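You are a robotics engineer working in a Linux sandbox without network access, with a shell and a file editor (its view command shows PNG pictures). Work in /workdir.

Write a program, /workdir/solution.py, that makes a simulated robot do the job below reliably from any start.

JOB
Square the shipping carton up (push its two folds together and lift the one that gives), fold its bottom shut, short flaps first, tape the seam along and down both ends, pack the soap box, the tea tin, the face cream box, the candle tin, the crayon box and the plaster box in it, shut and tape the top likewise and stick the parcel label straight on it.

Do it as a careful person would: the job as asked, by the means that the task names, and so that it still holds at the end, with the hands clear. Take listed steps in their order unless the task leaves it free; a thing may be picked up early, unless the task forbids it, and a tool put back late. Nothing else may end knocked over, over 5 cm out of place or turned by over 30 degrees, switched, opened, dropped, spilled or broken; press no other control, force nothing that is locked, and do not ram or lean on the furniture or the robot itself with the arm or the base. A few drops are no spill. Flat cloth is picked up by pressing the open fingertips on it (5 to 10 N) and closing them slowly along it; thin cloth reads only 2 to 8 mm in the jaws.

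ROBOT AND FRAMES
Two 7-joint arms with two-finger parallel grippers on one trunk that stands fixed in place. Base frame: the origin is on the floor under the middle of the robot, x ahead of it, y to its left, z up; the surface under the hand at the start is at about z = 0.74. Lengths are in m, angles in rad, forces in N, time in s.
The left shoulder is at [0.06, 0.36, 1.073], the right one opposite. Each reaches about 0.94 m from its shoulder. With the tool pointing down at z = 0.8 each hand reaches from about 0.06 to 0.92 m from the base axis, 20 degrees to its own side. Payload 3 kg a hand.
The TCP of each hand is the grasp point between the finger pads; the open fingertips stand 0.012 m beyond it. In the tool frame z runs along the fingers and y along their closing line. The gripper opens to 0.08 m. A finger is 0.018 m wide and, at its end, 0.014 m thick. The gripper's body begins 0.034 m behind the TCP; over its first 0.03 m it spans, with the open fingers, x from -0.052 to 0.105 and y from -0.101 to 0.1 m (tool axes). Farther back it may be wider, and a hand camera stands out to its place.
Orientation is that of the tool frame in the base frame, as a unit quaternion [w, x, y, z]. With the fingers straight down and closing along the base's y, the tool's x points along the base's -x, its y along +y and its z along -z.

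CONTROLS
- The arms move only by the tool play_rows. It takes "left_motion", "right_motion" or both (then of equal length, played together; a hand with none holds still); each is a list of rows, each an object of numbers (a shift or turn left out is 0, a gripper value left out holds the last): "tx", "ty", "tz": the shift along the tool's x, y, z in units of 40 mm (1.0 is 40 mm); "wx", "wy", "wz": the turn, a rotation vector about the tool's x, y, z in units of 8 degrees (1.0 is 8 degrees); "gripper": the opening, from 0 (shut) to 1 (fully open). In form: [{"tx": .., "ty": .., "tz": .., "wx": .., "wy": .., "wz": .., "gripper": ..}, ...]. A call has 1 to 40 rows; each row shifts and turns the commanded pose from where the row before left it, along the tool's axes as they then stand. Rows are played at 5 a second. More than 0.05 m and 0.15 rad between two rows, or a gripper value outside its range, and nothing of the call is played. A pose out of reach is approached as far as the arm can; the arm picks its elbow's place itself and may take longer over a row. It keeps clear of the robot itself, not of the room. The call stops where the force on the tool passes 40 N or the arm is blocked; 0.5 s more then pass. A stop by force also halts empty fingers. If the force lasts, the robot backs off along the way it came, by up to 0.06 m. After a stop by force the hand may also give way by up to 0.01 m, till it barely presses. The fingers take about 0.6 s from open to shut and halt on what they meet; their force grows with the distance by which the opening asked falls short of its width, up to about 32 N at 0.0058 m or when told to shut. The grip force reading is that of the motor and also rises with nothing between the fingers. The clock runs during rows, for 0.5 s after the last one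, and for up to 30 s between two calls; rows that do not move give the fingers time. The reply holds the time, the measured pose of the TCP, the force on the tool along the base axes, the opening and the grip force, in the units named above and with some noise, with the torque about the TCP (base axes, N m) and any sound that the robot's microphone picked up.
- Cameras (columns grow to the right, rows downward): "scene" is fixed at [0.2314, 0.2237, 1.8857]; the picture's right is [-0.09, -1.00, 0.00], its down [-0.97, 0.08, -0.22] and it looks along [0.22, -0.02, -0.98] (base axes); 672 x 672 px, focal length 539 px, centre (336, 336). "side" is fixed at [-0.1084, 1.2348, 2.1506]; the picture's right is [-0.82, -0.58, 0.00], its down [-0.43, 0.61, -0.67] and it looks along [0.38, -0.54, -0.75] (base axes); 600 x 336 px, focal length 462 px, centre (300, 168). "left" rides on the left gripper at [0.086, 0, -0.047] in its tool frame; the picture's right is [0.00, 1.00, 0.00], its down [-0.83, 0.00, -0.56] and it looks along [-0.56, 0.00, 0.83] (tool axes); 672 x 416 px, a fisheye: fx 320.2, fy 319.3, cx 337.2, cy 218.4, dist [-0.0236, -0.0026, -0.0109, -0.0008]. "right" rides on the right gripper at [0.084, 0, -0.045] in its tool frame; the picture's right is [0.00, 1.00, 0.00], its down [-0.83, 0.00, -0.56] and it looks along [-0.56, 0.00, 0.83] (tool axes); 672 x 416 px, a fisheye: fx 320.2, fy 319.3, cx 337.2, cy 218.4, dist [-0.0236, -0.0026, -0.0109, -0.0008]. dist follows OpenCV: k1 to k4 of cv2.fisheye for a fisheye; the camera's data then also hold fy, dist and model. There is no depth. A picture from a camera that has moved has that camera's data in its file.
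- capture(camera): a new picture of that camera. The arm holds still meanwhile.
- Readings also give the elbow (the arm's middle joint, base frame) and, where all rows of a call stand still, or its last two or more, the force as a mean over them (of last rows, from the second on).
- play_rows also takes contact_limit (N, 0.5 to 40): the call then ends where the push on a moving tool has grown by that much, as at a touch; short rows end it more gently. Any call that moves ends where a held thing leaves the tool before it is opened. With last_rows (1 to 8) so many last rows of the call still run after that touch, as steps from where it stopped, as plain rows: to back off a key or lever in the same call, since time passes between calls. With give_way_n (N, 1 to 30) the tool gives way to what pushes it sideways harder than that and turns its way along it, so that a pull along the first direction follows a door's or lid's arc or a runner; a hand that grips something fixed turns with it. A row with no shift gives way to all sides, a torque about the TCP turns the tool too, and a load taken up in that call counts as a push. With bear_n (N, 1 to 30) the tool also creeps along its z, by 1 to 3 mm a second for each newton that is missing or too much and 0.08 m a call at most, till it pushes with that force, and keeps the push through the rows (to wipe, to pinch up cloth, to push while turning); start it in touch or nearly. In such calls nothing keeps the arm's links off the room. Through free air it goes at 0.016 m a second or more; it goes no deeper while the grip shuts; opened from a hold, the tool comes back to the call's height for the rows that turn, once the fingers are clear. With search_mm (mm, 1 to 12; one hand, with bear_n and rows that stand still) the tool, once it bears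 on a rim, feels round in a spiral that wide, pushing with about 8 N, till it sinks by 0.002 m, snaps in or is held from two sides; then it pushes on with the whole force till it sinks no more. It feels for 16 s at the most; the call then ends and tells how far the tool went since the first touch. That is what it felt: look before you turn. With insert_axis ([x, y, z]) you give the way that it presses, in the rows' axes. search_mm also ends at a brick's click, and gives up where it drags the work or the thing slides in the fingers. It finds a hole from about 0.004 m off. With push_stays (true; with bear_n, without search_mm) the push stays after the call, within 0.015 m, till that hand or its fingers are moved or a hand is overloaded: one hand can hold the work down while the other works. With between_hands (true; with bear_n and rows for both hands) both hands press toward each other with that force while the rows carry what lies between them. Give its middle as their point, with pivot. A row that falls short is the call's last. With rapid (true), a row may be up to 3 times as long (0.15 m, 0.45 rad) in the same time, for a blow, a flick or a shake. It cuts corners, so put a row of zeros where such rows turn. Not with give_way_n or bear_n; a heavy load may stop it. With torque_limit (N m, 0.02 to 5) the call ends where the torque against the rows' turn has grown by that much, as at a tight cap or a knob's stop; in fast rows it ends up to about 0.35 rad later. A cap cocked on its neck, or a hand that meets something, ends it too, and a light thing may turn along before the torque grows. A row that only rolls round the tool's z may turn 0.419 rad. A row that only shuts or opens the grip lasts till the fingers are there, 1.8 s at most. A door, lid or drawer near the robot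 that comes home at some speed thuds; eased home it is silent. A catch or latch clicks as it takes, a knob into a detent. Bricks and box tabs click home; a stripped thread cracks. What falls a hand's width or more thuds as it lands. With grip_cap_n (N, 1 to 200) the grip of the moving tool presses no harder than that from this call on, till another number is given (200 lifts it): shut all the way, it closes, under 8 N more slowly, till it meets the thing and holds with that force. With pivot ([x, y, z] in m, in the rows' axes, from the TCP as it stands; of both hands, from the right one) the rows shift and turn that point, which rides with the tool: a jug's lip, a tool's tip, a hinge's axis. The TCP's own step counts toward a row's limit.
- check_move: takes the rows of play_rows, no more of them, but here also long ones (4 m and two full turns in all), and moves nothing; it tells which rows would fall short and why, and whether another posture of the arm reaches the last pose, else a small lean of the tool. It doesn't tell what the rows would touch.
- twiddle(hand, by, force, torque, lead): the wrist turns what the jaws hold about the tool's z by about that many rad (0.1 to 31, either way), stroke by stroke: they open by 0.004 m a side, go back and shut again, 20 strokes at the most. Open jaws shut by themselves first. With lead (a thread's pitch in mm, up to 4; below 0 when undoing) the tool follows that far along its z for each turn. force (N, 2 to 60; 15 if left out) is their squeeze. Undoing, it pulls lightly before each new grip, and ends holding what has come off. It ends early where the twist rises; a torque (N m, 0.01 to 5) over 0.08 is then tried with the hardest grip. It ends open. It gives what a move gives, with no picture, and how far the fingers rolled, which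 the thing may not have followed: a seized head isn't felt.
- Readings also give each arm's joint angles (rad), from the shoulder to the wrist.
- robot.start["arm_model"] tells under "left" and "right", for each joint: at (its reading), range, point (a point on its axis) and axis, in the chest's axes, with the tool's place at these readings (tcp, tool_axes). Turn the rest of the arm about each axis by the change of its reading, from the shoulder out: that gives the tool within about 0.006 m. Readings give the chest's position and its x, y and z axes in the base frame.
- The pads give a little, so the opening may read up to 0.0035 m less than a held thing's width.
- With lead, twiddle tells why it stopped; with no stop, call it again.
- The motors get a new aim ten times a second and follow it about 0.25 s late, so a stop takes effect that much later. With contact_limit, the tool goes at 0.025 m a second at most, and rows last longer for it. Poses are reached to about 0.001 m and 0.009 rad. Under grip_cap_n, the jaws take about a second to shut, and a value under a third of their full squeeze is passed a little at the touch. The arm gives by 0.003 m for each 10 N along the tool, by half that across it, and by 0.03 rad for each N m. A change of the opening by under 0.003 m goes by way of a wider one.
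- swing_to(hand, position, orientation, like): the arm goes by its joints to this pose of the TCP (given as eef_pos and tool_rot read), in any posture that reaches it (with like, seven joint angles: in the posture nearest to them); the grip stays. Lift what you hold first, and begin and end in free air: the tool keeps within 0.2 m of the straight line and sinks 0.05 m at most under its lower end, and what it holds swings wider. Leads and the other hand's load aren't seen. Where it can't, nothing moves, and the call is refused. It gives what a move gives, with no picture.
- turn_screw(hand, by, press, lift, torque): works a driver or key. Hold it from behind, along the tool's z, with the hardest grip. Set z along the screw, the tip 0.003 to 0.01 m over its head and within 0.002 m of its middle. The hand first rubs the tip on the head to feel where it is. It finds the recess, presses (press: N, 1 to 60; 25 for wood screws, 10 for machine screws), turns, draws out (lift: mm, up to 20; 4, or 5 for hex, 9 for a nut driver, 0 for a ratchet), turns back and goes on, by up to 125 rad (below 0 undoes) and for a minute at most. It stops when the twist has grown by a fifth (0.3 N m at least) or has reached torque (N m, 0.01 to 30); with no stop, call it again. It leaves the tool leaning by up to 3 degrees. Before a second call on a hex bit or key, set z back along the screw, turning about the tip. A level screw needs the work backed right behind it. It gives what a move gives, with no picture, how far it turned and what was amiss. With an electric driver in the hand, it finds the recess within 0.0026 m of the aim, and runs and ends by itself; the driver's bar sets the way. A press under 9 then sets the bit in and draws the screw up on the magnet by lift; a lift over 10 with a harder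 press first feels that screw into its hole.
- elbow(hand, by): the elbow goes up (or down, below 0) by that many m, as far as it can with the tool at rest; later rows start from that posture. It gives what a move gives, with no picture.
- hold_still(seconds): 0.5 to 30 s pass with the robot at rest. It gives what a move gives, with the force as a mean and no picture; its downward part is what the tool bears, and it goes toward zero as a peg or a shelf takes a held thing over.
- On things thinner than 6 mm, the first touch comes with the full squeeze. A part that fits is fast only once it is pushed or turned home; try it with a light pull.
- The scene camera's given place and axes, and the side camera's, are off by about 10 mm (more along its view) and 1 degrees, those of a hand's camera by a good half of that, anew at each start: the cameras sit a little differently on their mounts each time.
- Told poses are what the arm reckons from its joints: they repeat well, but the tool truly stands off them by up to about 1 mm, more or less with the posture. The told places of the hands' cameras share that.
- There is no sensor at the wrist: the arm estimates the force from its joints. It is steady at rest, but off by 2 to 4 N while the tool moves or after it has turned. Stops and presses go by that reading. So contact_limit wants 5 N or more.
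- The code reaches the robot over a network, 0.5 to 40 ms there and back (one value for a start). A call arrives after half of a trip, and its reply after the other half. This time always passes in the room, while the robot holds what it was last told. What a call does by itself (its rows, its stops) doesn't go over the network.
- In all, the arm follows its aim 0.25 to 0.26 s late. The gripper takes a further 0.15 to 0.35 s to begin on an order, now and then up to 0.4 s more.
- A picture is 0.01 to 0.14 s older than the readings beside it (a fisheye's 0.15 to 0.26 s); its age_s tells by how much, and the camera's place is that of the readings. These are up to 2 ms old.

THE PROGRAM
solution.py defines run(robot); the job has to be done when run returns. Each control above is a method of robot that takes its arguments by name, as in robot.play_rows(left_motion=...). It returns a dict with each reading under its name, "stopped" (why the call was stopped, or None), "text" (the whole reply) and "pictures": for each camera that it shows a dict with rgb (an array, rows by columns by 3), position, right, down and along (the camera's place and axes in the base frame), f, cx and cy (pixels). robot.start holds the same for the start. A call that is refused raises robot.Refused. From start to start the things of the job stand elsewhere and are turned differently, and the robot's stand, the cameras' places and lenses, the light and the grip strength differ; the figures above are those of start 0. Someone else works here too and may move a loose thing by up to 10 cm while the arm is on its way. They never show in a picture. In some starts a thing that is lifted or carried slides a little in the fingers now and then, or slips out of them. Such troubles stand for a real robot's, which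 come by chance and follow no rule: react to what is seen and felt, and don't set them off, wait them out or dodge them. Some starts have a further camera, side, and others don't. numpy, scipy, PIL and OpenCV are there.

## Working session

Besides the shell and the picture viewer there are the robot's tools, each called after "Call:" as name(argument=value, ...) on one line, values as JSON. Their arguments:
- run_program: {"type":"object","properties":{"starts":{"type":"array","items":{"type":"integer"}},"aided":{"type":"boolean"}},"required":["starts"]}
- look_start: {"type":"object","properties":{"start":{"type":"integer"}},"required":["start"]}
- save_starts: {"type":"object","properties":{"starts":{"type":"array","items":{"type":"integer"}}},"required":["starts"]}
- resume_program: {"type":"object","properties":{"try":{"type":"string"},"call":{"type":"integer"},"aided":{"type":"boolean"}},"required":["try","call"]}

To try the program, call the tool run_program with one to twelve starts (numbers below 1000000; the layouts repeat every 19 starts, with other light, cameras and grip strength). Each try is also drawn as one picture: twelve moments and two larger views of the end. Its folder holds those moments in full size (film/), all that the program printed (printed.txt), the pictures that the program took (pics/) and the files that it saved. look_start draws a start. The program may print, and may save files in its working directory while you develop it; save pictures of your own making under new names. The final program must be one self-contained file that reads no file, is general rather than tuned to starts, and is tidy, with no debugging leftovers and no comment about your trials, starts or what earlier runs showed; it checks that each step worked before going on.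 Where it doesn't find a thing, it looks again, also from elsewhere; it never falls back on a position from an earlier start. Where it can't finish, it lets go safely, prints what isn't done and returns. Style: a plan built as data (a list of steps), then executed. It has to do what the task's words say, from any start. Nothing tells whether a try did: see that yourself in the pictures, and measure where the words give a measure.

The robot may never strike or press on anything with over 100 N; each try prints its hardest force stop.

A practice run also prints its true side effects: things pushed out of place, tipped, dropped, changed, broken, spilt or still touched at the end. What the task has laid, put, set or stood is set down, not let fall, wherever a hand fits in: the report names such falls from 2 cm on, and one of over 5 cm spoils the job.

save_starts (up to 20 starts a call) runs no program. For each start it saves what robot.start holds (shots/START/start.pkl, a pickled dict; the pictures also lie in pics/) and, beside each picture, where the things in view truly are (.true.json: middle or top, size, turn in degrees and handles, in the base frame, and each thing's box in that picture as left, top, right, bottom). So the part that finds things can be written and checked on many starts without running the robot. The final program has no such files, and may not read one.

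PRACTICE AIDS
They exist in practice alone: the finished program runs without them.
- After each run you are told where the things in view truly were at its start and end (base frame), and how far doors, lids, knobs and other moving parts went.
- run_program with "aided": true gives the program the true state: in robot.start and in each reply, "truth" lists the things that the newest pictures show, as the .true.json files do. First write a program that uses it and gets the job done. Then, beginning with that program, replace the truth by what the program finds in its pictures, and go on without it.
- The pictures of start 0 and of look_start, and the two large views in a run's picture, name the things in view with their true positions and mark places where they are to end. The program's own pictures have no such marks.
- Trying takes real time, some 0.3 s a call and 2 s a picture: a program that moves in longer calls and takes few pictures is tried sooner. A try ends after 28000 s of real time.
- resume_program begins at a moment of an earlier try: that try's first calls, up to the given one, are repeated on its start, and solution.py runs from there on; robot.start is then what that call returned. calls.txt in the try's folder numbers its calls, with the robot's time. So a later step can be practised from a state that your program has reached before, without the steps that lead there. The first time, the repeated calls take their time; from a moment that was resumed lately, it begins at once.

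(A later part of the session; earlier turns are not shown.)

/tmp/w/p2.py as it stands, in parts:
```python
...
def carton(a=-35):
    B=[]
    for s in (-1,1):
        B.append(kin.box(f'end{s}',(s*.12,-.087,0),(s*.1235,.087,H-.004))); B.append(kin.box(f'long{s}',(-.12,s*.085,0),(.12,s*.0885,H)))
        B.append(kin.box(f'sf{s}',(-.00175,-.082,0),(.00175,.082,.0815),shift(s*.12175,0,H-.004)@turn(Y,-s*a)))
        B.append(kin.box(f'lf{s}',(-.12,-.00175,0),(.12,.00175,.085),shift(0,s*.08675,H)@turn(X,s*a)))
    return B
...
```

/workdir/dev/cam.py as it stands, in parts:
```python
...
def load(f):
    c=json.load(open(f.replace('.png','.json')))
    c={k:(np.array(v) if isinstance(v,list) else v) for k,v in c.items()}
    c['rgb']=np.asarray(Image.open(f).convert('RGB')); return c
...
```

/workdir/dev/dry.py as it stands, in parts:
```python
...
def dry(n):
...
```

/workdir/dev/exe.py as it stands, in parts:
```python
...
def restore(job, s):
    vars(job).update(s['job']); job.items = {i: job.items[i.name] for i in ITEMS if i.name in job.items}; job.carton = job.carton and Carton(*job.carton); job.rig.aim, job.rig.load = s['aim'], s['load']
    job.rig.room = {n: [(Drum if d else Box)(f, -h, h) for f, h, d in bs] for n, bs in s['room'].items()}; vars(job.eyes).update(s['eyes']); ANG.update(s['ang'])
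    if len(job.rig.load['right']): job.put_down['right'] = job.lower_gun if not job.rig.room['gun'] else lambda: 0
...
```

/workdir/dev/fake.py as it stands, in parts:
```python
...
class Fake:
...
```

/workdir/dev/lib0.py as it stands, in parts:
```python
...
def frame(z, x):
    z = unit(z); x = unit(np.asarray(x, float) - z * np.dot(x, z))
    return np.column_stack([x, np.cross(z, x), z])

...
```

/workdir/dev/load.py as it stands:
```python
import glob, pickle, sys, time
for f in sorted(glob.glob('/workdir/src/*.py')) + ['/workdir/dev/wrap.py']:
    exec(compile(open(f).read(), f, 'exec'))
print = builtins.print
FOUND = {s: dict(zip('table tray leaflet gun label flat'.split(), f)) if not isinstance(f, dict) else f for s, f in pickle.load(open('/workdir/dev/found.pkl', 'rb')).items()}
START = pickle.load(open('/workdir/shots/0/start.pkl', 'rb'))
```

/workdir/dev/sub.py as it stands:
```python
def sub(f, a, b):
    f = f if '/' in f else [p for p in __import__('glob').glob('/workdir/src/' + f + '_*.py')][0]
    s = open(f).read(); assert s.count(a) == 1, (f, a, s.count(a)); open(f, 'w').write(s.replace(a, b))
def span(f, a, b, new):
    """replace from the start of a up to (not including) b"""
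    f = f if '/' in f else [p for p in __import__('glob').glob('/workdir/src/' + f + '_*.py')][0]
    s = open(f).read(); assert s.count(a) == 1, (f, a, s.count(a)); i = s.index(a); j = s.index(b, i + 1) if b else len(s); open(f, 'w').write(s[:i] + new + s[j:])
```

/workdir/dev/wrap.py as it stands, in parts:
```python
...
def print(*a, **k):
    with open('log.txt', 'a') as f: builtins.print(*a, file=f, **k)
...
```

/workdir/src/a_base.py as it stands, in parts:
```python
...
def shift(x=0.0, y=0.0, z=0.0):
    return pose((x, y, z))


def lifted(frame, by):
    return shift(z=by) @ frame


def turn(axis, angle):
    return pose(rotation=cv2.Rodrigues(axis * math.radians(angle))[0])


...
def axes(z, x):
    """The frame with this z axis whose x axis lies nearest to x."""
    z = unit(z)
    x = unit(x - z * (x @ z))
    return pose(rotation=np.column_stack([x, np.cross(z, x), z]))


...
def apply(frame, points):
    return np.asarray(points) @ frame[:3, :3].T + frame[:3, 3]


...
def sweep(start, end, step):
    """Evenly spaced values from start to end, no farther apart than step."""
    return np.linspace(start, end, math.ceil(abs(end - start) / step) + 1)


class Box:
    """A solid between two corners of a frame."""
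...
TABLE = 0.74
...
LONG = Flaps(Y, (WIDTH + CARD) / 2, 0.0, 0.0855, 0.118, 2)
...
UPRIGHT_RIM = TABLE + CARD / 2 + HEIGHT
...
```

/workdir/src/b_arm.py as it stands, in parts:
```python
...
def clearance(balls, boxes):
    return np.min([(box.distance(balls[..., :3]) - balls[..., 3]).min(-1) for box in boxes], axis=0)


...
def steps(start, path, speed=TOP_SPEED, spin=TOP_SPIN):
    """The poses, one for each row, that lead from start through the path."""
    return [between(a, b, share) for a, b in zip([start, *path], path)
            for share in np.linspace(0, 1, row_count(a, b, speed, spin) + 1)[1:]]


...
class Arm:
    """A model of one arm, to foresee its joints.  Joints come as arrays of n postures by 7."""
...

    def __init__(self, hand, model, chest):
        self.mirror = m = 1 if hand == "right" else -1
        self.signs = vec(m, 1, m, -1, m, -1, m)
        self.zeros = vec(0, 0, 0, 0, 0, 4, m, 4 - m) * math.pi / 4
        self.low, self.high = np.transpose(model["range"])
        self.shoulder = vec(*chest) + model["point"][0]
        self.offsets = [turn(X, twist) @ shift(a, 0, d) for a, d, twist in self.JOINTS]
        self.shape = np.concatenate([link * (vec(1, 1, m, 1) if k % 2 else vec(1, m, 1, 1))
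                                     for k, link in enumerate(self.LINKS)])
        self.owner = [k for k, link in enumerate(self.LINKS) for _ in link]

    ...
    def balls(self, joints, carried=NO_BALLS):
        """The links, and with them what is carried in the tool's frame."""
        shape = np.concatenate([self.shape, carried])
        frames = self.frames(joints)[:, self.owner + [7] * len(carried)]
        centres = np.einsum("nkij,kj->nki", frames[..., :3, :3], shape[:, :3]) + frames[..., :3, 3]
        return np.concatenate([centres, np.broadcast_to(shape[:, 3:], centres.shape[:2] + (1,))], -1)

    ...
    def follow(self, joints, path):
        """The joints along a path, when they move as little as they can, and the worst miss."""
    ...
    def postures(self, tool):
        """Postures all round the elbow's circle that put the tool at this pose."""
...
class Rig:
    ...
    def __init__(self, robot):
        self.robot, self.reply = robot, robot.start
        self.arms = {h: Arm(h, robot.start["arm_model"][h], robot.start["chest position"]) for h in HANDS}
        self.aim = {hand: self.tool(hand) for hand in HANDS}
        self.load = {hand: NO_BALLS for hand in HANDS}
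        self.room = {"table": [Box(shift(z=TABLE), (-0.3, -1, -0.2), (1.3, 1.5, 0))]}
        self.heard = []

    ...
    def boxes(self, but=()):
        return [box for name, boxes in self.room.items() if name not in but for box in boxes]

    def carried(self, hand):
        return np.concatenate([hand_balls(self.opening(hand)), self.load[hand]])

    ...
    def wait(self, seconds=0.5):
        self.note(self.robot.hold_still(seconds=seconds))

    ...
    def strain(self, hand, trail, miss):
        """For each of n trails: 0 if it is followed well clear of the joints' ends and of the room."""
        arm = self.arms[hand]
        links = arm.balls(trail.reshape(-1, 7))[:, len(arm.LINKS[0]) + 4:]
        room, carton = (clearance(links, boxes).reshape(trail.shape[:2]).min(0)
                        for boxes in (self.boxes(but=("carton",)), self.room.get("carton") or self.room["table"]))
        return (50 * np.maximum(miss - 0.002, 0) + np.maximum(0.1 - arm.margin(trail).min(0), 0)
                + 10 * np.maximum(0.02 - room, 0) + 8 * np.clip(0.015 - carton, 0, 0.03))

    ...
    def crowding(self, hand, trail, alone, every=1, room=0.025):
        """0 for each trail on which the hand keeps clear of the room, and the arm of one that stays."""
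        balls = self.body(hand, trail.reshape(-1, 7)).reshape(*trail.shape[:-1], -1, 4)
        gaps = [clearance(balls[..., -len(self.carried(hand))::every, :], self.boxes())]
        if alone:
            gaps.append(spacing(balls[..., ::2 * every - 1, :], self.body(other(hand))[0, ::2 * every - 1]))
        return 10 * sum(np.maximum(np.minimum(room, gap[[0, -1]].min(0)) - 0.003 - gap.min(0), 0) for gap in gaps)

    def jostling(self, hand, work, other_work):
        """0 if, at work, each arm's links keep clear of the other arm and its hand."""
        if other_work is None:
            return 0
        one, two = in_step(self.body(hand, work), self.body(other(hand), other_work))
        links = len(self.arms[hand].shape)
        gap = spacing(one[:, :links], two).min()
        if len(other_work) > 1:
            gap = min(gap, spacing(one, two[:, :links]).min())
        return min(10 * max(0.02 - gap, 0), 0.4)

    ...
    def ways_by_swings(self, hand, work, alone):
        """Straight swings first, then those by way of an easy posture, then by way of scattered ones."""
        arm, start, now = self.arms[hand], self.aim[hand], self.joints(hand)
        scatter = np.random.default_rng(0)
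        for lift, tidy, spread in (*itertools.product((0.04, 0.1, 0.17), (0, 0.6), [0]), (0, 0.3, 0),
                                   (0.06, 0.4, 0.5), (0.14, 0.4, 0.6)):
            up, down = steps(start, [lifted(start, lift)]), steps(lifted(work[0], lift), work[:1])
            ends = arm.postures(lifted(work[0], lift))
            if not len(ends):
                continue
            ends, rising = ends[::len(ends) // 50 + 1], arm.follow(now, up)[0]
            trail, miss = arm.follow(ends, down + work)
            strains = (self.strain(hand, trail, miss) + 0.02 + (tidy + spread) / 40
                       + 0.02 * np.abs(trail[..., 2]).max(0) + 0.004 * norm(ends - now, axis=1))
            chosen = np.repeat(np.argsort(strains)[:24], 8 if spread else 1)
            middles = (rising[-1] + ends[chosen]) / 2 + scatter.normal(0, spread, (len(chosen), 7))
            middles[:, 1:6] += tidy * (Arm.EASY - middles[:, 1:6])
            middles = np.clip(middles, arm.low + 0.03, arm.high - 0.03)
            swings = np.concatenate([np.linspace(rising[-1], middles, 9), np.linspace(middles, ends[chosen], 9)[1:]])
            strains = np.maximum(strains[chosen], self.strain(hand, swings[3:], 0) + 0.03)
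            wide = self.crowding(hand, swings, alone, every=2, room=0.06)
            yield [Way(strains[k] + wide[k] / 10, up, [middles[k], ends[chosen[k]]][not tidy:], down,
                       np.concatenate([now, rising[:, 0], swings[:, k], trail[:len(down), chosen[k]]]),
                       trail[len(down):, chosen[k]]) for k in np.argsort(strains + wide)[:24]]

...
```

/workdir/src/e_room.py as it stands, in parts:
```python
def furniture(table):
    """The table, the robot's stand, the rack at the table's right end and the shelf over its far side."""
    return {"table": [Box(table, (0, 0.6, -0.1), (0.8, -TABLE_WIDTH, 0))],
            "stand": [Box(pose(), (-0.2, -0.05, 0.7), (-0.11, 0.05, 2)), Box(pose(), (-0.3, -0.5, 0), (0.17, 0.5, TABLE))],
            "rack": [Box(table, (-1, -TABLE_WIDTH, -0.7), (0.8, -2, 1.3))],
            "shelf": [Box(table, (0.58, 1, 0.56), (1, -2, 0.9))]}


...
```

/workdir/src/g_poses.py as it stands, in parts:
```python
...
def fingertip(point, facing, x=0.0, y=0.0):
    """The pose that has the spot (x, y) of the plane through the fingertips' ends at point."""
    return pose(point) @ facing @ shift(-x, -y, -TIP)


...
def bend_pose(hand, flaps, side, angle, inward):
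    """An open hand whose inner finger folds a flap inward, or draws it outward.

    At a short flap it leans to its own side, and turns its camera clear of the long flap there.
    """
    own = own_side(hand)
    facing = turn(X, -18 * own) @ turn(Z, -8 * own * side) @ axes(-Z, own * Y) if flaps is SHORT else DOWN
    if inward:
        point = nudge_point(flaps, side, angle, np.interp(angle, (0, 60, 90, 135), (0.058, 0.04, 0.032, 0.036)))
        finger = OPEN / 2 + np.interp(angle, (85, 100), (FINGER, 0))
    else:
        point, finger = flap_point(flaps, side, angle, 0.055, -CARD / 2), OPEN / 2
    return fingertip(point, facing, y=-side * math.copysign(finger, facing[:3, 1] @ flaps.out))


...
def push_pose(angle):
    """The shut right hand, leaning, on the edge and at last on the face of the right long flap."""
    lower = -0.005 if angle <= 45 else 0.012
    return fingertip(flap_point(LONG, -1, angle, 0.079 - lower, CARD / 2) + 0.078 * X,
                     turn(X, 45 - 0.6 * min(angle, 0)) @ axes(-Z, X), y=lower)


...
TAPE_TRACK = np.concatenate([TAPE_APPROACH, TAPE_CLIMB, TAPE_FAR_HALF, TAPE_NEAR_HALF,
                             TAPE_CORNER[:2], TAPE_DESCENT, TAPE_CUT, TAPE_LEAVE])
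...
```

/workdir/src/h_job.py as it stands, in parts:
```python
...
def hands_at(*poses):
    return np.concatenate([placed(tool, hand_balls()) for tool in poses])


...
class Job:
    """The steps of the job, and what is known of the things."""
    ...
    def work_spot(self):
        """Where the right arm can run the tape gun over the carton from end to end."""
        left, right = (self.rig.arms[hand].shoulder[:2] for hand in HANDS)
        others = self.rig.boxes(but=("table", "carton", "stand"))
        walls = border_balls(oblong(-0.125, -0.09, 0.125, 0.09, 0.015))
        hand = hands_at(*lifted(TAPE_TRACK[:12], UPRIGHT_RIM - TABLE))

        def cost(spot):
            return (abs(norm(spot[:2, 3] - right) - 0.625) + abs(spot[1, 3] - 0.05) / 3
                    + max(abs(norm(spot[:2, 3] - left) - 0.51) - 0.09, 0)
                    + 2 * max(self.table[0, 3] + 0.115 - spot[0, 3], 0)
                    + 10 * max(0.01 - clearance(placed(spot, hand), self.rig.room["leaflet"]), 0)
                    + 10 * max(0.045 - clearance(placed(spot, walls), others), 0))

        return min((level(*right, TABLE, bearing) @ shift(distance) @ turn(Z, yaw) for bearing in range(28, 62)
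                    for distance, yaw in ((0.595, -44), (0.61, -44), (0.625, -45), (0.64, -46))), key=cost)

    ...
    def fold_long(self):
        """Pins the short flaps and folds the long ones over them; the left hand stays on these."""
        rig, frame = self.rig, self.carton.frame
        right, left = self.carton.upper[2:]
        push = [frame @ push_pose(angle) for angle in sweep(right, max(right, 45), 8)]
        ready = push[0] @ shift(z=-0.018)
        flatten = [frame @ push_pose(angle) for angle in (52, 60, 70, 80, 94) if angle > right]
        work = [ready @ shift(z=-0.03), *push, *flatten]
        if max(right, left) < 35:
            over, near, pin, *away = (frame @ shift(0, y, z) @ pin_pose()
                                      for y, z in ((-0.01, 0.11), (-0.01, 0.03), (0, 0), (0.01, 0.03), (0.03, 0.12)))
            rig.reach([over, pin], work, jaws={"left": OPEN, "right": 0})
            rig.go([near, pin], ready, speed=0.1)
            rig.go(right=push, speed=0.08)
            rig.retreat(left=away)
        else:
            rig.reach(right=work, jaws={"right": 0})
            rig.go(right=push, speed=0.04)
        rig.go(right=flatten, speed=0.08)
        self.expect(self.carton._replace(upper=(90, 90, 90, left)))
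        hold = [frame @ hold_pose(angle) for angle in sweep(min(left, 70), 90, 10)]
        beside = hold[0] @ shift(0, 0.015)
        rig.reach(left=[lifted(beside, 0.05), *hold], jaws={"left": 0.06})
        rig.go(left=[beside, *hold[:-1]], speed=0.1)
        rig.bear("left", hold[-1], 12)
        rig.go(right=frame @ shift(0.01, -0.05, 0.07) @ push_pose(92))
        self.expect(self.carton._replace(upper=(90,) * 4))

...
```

```bash
cd /workdir; F=26 L=26 python3 dev/dry.py -w 7 12| cut -c1-150; F=1 L=2 python3 dev/dry.py -w 18 | cut -c1-150; for k in 1 9 31; do F=$k L=$k python3 dev/dry.py -w 0 | cut -c1-150; done
```

```text
    way right [381] strain 0.56 SWING [ 0.16 -0.54  0.74  2.61  0.66  0.7  -0.62] [-1.48 -1.55  1.54  2.27  2.4   2.24 -3.61]
    way left [381] strain 0.08 SWING [ 0.23 -0.66 -0.17  2.76  0.27  0.98 -1.51] [ 1.5  -0.47 -1.02  2.8   0.39  0.23  1.84]
    way left [392] strain 0.28  [ 1.23 -0.53 -0.85  2.86  0.38  0.33  1.79] [ 1.23 -0.59 -0.92  2.71 -0.31  1.1   0.81]
7 26 fold the top's long flaps t=28 swings=2 cpu=7.0 {'r stand': (-0.003, 3, 381), 'arms': (-0.015, 'l4-4', 394)}  (0.418,0.134,10)
7 total t=29 swings=2 calls=16 edge 0.35 work (0.418,0.134,10)
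    way right [381] strain 0.48 SWING [ 0.18 -0.37  0.5   2.56  0.49  0.66 -0.73] [-1.64 -1.54  1.55  2.25  2.41  2.19 -3.59]
    way left [381] strain 0.07 SWING [ 0.52 -0.58 -0.25  2.74  0.16  0.75 -0.93] [ 2.08 -1.47 -1.55  2.35 -1.29  0.93 -3.49]
    way left [392] strain 0.28 SWING [ 1.96 -1.47 -1.52  2.4  -1.22  0.96 -3.57] [-0.83 -0.08  1.19  2.36  0.2   1.12  0.23]
12 26 fold the top's long flaps t=30 swings=3 cpu=7.1 {'arms': (-0.006, 'l5-4', 394)}  (0.502,0.082,0)
12 total t=31 swings=3 calls=18 edge 0.4 work (0.502,0.082,0)
    way right [192] strain 0.06 SWING [ 0.65 -0.31 -0.31  2.3   0.11  1.32 -0.23] [ 0.18  1.22  1.29  1.22 -1.08  1.19 -0.26]
    way right [192] strain 0.16 SWING [ 0.65 -0.31 -0.31  2.3   0.11  1.32 -0.23] [ 0.24  1.08  1.09  1.24 -0.85  1.08 -0.32]
    way right [195] strain 0.16  [ 0.24  1.08  1.09  1.24 -0.85  1.08 -0.32] [ 0.32  1.34  0.93  1.19 -0.97  0.84 -0.32]
    way left [195] strain 0.16  [-0.45 -0.59  0.62  2.79  0.63  1.29 -1.81] [-0.58  0.22  0.76  2.85  0.4   0.45 -1.72]
    way right [200] strain 0.03 SWING [-0.15  0.95  0.99  2.01 -1.07  0.6  -0.11] [0.5  0.08 0.29 2.23 0.19 0.76 0.39]
18 1 make room round the flat carton t=29 swings=3 cpu=9.3 {'arms': (-0.017, 'r4-4', 192)}  (0.428,0.276,-75)
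    way right [222] strain 0.40  [0.5  0.08 0.29 2.23 0.19 0.76 0.39] [0.47 0.54 0.22 2.14 0.12 0.4  0.29]
    way left [222] strain 0.04 SWING [-0.65 -0.59  0.59  2.83  0.64  0.9  -1.87] [-0.34  0.46 -0.05  2.38 -2.58 -0.38  0.91]
    way left [235] strain 0.05 SWING [-0.3   0.29 -0.19  2.38 -2.71 -0.55  0.98] [ 0.51 -0.4  -0.91  2.65 -0.2   0.77 -1.53]
    way left [235] strain 0.06 SWING [-0.24  0.22 -0.23  2.44 -2.71 -0.55  0.99] [ 0.68 -0.52 -1.1   2.64 -0.4   0.81 -1.38]
    way left [235] strain 0.06 SWING [-0.16  0.17 -0.3   2.48 -2.71 -0.55  1.  ] [ 0.77 -0.61 -1.19  2.63 -0.53  0.85 -1.28]
18 2 square the carton up t=28 swings=1 cpu=4.3 {'l miss': (-0.098, '', 235)} TROUBLE an arm does not get to its work @[235] (0.391,0.216,-75)
18 total t=58 swings=4 calls=36 edge 0.26 work (0.393,0.133,12)
    way right [192] strain 0.05 SWING [ 0.66 -0.32 -0.32  2.3   0.1   1.32 -0.23] [-0.3   0.22  1.18  2.32 -0.06  0.53 -0.68]
0 1 make room round the flat carton t=17 swings=1 cpu=1.4 {'r rack': (-0.018, 3, 192)}  (0.457,0.248,-95)
0 total t=17 swings=1 calls=12 edge 0.25 work (0.392,0.151,13)
    way right [459] strain 0.11 SWING [ 0.62  0.   -0.14  2.81  0.    0.32  0.43] [0.24 0.8  0.56 1.24 1.32 1.03 1.57]
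0 9 start the tape on the bottom's far end t=15 swings=1 cpu=3.8 {'r rack': (-0.025, 3, 459)}  (0.392,0.151,13)
0 total t=16 swings=1 calls=7 edge 0.25 work (0.392,0.151,13)
    way right [505, 452] strain 0.06 SWING [ 1.06 -0.3   0.07  2.73  2.34  0.99  0.02] [-0.14  0.07  0.59  2.81 -0.15  0.28  0.54]
0 31 put the tape gun back t=18 swings=2 cpu=1.4 {'r rack': (-0.019, 2, 505, 452)}  (0.392,0.151,13)
0 total t=18 swings=2 calls=14 edge 0.25 work (0.392,0.151,13)
```

```bash
cd /workdir; cat > /tmp/ed.py <<'E'
exec(open('/workdir/dev/sub.py').read())
sub('b','''        gaps = [clearance(balls[..., -len(self.carried(hand))::every, :], self.boxes())]
''','''        links = len(self.arms[hand].shape)
        gaps = [clearance(balls[..., part, :][..., ::every, :], self.boxes())
                for part in (slice(Arm.AT_SHOULDER, links), slice(links, None))]
''')
sub('b','"""0 for each trail on which the hand keeps clear of the room, and the arm of one that stays."""','"""0 for each trail on which the arm keeps clear of the room, and of an arm that stays."""')
sub('b','[:, len(arm.LINKS[0]) + 4:]','[:, Arm.AT_SHOULDER:]')
sub('b','''
    def __init__(self, hand, model, chest):''','''    AT_SHOULDER = len(LINKS[0]) + 4

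    def __init__(self, hand, model, chest):''')
sub('b','''            if not len(ends):
                continue
            ends, rising = ends[::len(ends) // 50 + 1], arm.follow(now, up)[0]
''','''            rising, miss = arm.follow(now, up)
            if not len(ends) or lift and miss[0] > 0.004:
                continue
            ends = ends[::len(ends) // 50 + 1]
''')
sub('g','''    return fingertip(point, facing, y=-side * math.copysign''','''    return fingertip(point + 0.045 * X * (flaps is LONG), facing, y=-side * math.copysign''')
E
python3 /tmp/ed.py; cat > /tmp/t.py <<'E'
import sys; sys.argv=['x']; exec(open('/workdir/dev/dry.py').read().split("if __name__")[0])
for n in (1,7,12,3):
  for k in (6,26):
    r=Fake(n); job=Job(r); s,(r.q,r.op,r.aim)=pickle.load(open(f'/tmp/w/s{n}_{k}','rb')); restore(job,s); job.rig.wait(); rig=job.rig; out=[]
    for roll in (-45,-30,-15,0,15,30,45):
        P=[job.carton.frame@push_pose(a)@turn(Z,roll) for a in sweep(-15*(k>6),94,10)]; arm=rig.arms['right']; e=arm.postures(P[0])
        if not len(e): out.append('-'); continue
        tr,miss=arm.follow(e[::3],steps(P[0],P)); st=rig.strain('right',tr,miss)+.02*abs(tr[0,:,2]); j=st.argmin(); out.append(f'{st[j]:.2f}/{tr[0,j,2]:.1f}/{tr[0,j,6]:.1f}')
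    print(n,k,*out)
print((push_pose(45)@turn(Z,30))[:3,0])
E
python3 /tmp/t.py
```

```text
1 6 0.22/-1.1/1.9 0.44/1.4/-3.6 0.23/1.3/-3.5 0.21/0.0/-3.5 0.21/0.2/-3.2 0.20/0.2/-3.0 0.20/0.1/-2.7
1 26 0.24/0.1/1.7 0.56/1.3/-3.5 0.37/1.2/-3.5 0.26/1.2/-3.5 0.25/0.7/-3.5 0.24/-0.0/-3.3 0.24/0.4/-3.0
7 6 0.22/-0.8/2.0 0.23/1.4/-3.5 0.22/1.2/-3.5 0.20/-0.0/-3.5 0.20/0.1/-3.2 0.20/-0.1/-3.0 0.21/0.2/-2.7
7 26 0.24/0.3/1.7 0.34/-0.3/1.9 0.44/1.2/-3.6 0.26/1.2/-3.5 0.25/0.8/-3.5 0.24/0.3/-3.3 0.24/0.2/-3.1
12 6 0.23/-1.1/1.9 0.26/1.3/-3.5 0.22/1.1/-3.5 0.20/0.2/-3.4 0.20/0.0/-3.2 0.20/-0.2/-2.9 0.21/-0.3/-2.7
12 26 0.24/0.1/1.7 1.00/1.3/-3.5 0.74/1.2/-3.6 0.27/-1.6/-3.5 0.24/0.4/-3.5 0.24/-0.0/-3.3 0.24/0.4/-3.0
3 6 0.23/1.4/-3.5 0.23/1.3/-3.5 0.22/0.9/-3.5 0.20/-0.0/-3.4 0.20/-0.1/-3.2 0.20/0.0/-2.9 0.20/-0.2/-2.7
3 26 0.24/0.2/1.7 0.26/1.3/-3.5 0.26/1.2/-3.5 0.26/1.1/-3.5 0.24/0.2/-3.5 0.24/-0.1/-3.3 0.24/0.3/-3.0
[ 0.866  -0.3536 -0.3536]
```

```bash
cd /workdir; cat > /tmp/ed.py <<'E'
exec(open('/workdir/dev/sub.py').read())
sub('g','else 0.012\n','else 0.0145\n')
sub('g','@ axes(-Z, X), y=lower)','@ axes(-Z, X), y=lower) @ turn(Z, 30)')
sub('h','*push, *flatten]','*push, flatten[0]]')
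E
python3 /tmp/ed.py;  dev/dryall 0 1 2 3 6 7 8 9 10 12 18 17
```

```text
0 1 make room round the flat carton t=17 swings=1 cpu=1.5 {'r rack': (-0.018, 3, 192)}  (0.457,0.248,-95)
0 29 start the tape on the top's far end t=0 swings=0 cpu=4.4  TROUBLE the right arm finds no clear way @[459] (0.392,0.151,13)
0 total t=521 swings=17 calls=334 edge 0.25 work (0.392,0.151,13)
2 total t=560 swings=13 calls=362 edge 0.4 work (0.541,0.016,-6)
6 total t=584 swings=18 calls=378 edge 0.3 work (0.418,0.152,10)
8 total t=572 swings=16 calls=372 edge 0.35 work (0.436,0.139,8)
10 total t=586 swings=11 calls=386 edge 0.35 work (0.435,0.102,7)
18 1 make room round the flat carton t=30 swings=3 cpu=10.7 {'arms': (-0.017, 'r4-4', 192)}  (0.428,0.276,-75)
18 total t=614 swings=24 calls=388 edge 0.26 work (0.393,0.133,12)
1 10 tape the bottom's seam and near end t=23 swings=1 cpu=2.3 {'arms': (-0.003, 'l4-7', 499), 'l stand': (-0.01, 2, 499)}  (0.366,0.150,15)
1 total t=640 swings=29 calls=410 edge 0.25 work (0.366,0.150,15)
3 total t=548 swings=9 calls=361 edge 0.45 work (0.564,0.034,-8)
7 total t=587 swings=15 calls=371 edge 0.35 work (0.418,0.134,10)
9 total t=597 swings=19 calls=377 edge 0.3 work (0.393,0.133,12)
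12 total t=577 swings=13 calls=367 edge 0.4 work (0.502,0.082,0)
17 2 square the carton up t=31 swings=0 cpu=0.2 {'l tray': (-0.003, 7, 225)}  (0.551,0.092,-90)
17 total t=561 swings=11 calls=361 edge 0.45 work (0.564,0.034,-8)
```

```bash
cd /workdir; cat > /tmp/ed.py <<'E'
exec(open('/workdir/dev/sub.py').read())
sub('h','''        hand = hands_at(*lifted(TAPE_TRACK[:12], UPRIGHT_RIM - TABLE))
''','''        far_end = lifted(TAPE_TRACK[:12], UPRIGHT_RIM - TABLE)
        hand = np.concatenate([hands_at(*far_end), [(*apply(tool, (0, 0, -0.21)), 0.1) for tool in far_end]])
''')
sub('b','''        self.room = {"table": [Box(shift(z=TABLE), (-0.3, -1, -0.2), (1.3, 1.5, 0))]}
''','''        self.room = furniture(shift(0.2, 0.66, TABLE))  # at its tightest, till it has been seen
''')
E
python3 /tmp/ed.py; dev/dryall 0 4; python3 - <<'E'
exec(open('/workdir/dev/load.py').read())
print({n:f['table'][:2,3].round(2).tolist() for n,f in FOUND.items()})
E
./build dev/wrap.py dev/aid.py dev/exe.py; cp -r src bak/src_0600
```

```text
0 1 make room round the flat carton t=17 swings=1 cpu=1.3 {'r rack': (-0.018, 3, 193)}  (0.457,0.248,-95)
0 10 tape the bottom's seam and near end t=27 swings=2 cpu=2.1 {'arms': (-0.029, 'l7-7', 485), 'r rack': (-0.005, 2, 493, 480), 'l miss': (-0.062, '', 500)}  (0.349,0.160,17)
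0 11 put the tape gun back t=13 swings=0 cpu=0.2 {'r rack': (-0.003, 2, 506, 453)}  (0.349,0.160,17)
0 12 check the bottom's tape t=16 swings=2 cpu=0.3 {'l miss': (-0.062, '', 516, 100, 93)}  (0.349,0.160,17)
0 30 tape the top's seam and near end t=24 swings=1 cpu=1.6 {'l miss': (-0.027, '', 500)}  (0.349,0.160,17)
0 32 check the top's tape t=18 swings=3 cpu=0.6 {'l miss': (-0.051, '', 516, 100, 93)}  (0.349,0.160,17)
0 total t=699 swings=36 calls=443 edge 0.25 work (0.349,0.160,17)
4 total t=546 swings=8 calls=353 edge 0.45 work (0.564,0.034,-8)
{0: [0.25, 0.7], 1: [0.25, 0.7], 12: [0.4, 0.65], 17: [0.45, 0.61], 18: [0.26, 0.66], 2: [0.4, 0.51], 3: [0.45, 0.56], 4: [0.45, 0.61], 6: [0.3, 0.65], 7: [0.35, 0.65], 8: [0.35, 0.65], 9: [0.3, 0.65], 10: [0.35, 0.61]}
2242 solution.py
```

```bash
cd /workdir; ls; wc -l src/*.py; cat build; cat src/a_base.py
```

```text
bak
build
dev
pics
runs
shots
solution.py
src
start0
   200 src/a_base.py
   450 src/b_arm.py
   269 src/c_view.py
   208 src/d_find.py
    32 src/e_room.py
    22 src/f_eyes.py
   160 src/g_poses.py
   746 src/h_job.py
  2087 total
#!/bin/bash
# build [dev parts...] -> solution.py
cd /workdir; cat src/*.py "$@" > solution.py; python3 -m py_compile solution.py && rm -rf __pycache__ && wc -l solution.py
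"""Sets up a flat shipping carton, tapes its bottom, packs it, tapes its top and labels it.

The file has four parts: geometry, motion (Arm, Rig), sight (View, Eyes) and the job, whose
steps are listed in PLAN at the end.  Poses are 4 x 4 matrices in the base frame, lengths are
in metres, and angles are in degrees except for joint angles.
"""
import itertools
import math
from collections import Counter, namedtuple
from contextlib import suppress

import cv2
import numpy as np
from scipy.ndimage import maximum_filter1d
from scipy.optimize import least_squares
from scipy.spatial.transform import Rotation

# ---------------------------------------------------------------------------- geometry

X, Y, Z = np.eye(3)
HANDS = ("left", "right")
inv, norm = np.linalg.inv, np.linalg.norm


class Trouble(Exception):
    """A step did not come out as it should."""


class FellShort(Trouble):
    """An arm did not get to its aim."""


def vec(*values):
    return np.array(values, float)


def unit(v):
    return v / norm(v, axis=-1, keepdims=True)


def sin(angle):
    return np.sin(np.radians(angle))


def cos(angle):
    return np.cos(np.radians(angle))


def pose(position=(0, 0, 0), rotation=np.eye(3)):
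    matrix = np.eye(4)
    matrix[:3, :3], matrix[:3, 3] = rotation, position
    return matrix


def shift(x=0.0, y=0.0, z=0.0):
    return pose((x, y, z))


def lifted(frame, by):
    return shift(z=by) @ frame


def turn(axis, angle):
    return pose(rotation=cv2.Rodrigues(axis * math.radians(angle))[0])


def level(x, y, z, yaw):
    """An upright frame, turned about the vertical."""
    return shift(x, y, z) @ turn(Z, yaw)


def axes(z, x):
    """The frame with this z axis whose x axis lies nearest to x."""
    z = unit(z)
    x = unit(x - z * (x @ z))
    return pose(rotation=np.column_stack([x, np.cross(z, x), z]))


def yaw_of(frame):
    return math.degrees(math.atan2(frame[1, 0], frame[0, 0]))


def wrap(angle, period=360):
    return (angle + period / 2) % period - period / 2


def apply(frame, points):
    return np.asarray(points) @ frame[:3, :3].T + frame[:3, 3]


def apart(a, b):
    """The distance and the angle between two poses."""
    cosine = (np.trace(a[:3, :3].T @ b[:3, :3]) - 1) / 2
    return norm(a[:3, 3] - b[:3, 3]), math.degrees(math.acos(np.clip(cosine, -1, 1)))


def between(a, b, share):
    swing = Rotation.from_matrix(a[:3, :3].T @ b[:3, :3]).as_rotvec()
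    return pose(a[:3, 3] + share * (b[:3, 3] - a[:3, 3]),
                a[:3, :3] @ Rotation.from_rotvec(swing * share).as_matrix())


def sweep(start, end, step):
    """Evenly spaced values from start to end, no farther apart than step."""
    return np.linspace(start, end, math.ceil(abs(end - start) / step) + 1)


class Box:
    """A solid between two corners of a frame."""

    def __init__(self, frame, low, high):
        low, high = vec(*low), vec(*high)
        self.frame, self.half = frame @ pose((low + high) / 2), np.abs(high - low) / 2

    def local(self, points):
        return (points - self.frame[:3, 3]) @ self.frame[:3, :3]

    def distance(self, points):
        beyond = np.abs(self.local(points)) - self.half
        return norm(np.maximum(beyond, 0), axis=-1) + np.minimum(beyond.max(-1), 0)

    def hides(self, eye, points):
        """Which of the points lie behind this box, as seen from the eye."""
        start, half = self.local(eye), np.maximum(self.half - 0.0012, 0.0002)
        way = self.local(points) - start + 1e-12
        a, b = (-half - start) / way, (half - start) / way
        enters, leaves = np.minimum(a, b).max(-1), np.maximum(a, b).min(-1)
        return (enters < leaves) & (enters < 1) & (leaves > 0)


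class Drum(Box):
    """The upright cylinder inside a box."""

    def distance(self, points):
        local = self.local(points)
        beyond = np.stack([norm(local[..., :2], axis=-1), np.abs(local[..., 2])], -1) - self.half[1:]
        return norm(np.maximum(beyond, 0), axis=-1) + np.minimum(beyond.max(-1), 0)


# ---------------------------------------------------------------------------- the things

TABLE = 0.74
TABLE_DEPTH, TABLE_WIDTH = 0.76, 1.2
TRAY_FLOOR = TABLE + 0.004

# The carton's inside.  Its frames have x along its length and y across it.
LENGTH, WIDTH, HEIGHT, CARD = 0.24, 0.17, 0.102, 0.0035
FLAT_TOP = 0.0125
LABEL_LENGTH, LABEL_WIDTH, FEEDER_TOP = 0.114, 0.076, TABLE + 0.075

# A pair of flaps: their outward direction, their hinges' distance from the middle and height
# over the rim, their length, half their width, and the place of the first of them in SIDES.
Flaps = namedtuple("Flaps", "out hinge height length half first")
SHORT = Flaps(X, (LENGTH + CARD) / 2, -0.004, 0.0855, 0.082, 0)
LONG = Flaps(Y, (WIDTH + CARD) / 2, 0.0, 0.0855, 0.118, 2)
SIDES = ((SHORT, -1), (SHORT, 1), (LONG, -1), (LONG, 1))
UPRIGHT_RIM = TABLE + CARD / 2 + HEIGHT
UPTURNED_RIM = TABLE + LONG.length + HEIGHT
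FLOOR = TABLE + 0.0075


class Carton(namedtuple("Carton", "frame skew upper lower taped", defaults=[(0,) * 4, (0,) * 4, False])):
    """The opened carton: the middle of its upper rim, how far it is out of square, how far the upper
    and lower flaps are folded inward (in the order of SIDES), and whether the upper seam is taped."""

    @classmethod
    def lying(cls, flat, angle):
        """The flat carton, once its short walls are raised to this angle."""
        middle = shift(LONG.hinge * cos(angle), -HEIGHT / 2, CARD / 2 + LONG.hinge * sin(angle))
        return cls(flat @ middle @ turn(X, 90), 90 - angle)

    def panels(self):
        """Wall, upper and lower flap of each side: a frame on its hinge, half its width, its length."""
        across = vec(sin(self.skew), cos(self.skew), 0)
        for (flaps, side), upper, lower in zip(SIDES, self.upper, self.lower):
            out, along = (X, across) if flaps is SHORT else (across, -X)
            wall = self.frame @ pose(side * flaps.hinge * out + flaps.height * Z) @ axes(Z, side * along)
            foot = wall @ shift(z=-HEIGHT - 2 * flaps.height)
            yield foot, SHORT.hinge + LONG.hinge - flaps.hinge, HEIGHT + 2 * flaps.height
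            yield wall @ turn(X, -upper), flaps.half, flaps.length
            yield foot @ turn(X, lower - 180), flaps.half, flaps.length

    def boxes(self):
        return [Box(frame, (-half, -CARD / 2, 0), (half, CARD / 2, length)) for frame, half, length in self.panels()]


# The tape gun's frame: the middle of its handle, x toward the roller, z up as it lies.
GUN_HEIGHT = TABLE + 0.029
ROLL, ROLL_RADIUS, CORE_RADIUS = vec(0.130, 0.026, 0.024), 0.054, 0.037
ROLLER = vec(0.235, -0.033, 0)

# What is packed; row and side give its place along and across the carton.
Item = namedtuple("Item", "name colour size round row side")
SOAP = Item("soap box", "yellow", (0.075, 0.048, 0.028), False, 1, -1)
TEA = Item("tea tin", "green", (0.050, 0.050, 0.042), True, 1, 1)
CREAM = Item("face cream box", "pink", (0.048, 0.048, 0.042), False, -1, 1)
CANDLE = Item("candle tin", "purple", (0.052, 0.052, 0.034), True, 0, 1)
CRAYONS = Item("crayon box", "orange", (0.078, 0.045, 0.020), False, -1, -1)
PLASTERS = Item("plaster box", "blue", (0.070, 0.044, 0.026), False, 0, -1)
ITEMS = (SOAP, TEA, CREAM, CANDLE, CRAYONS, PLASTERS)
```

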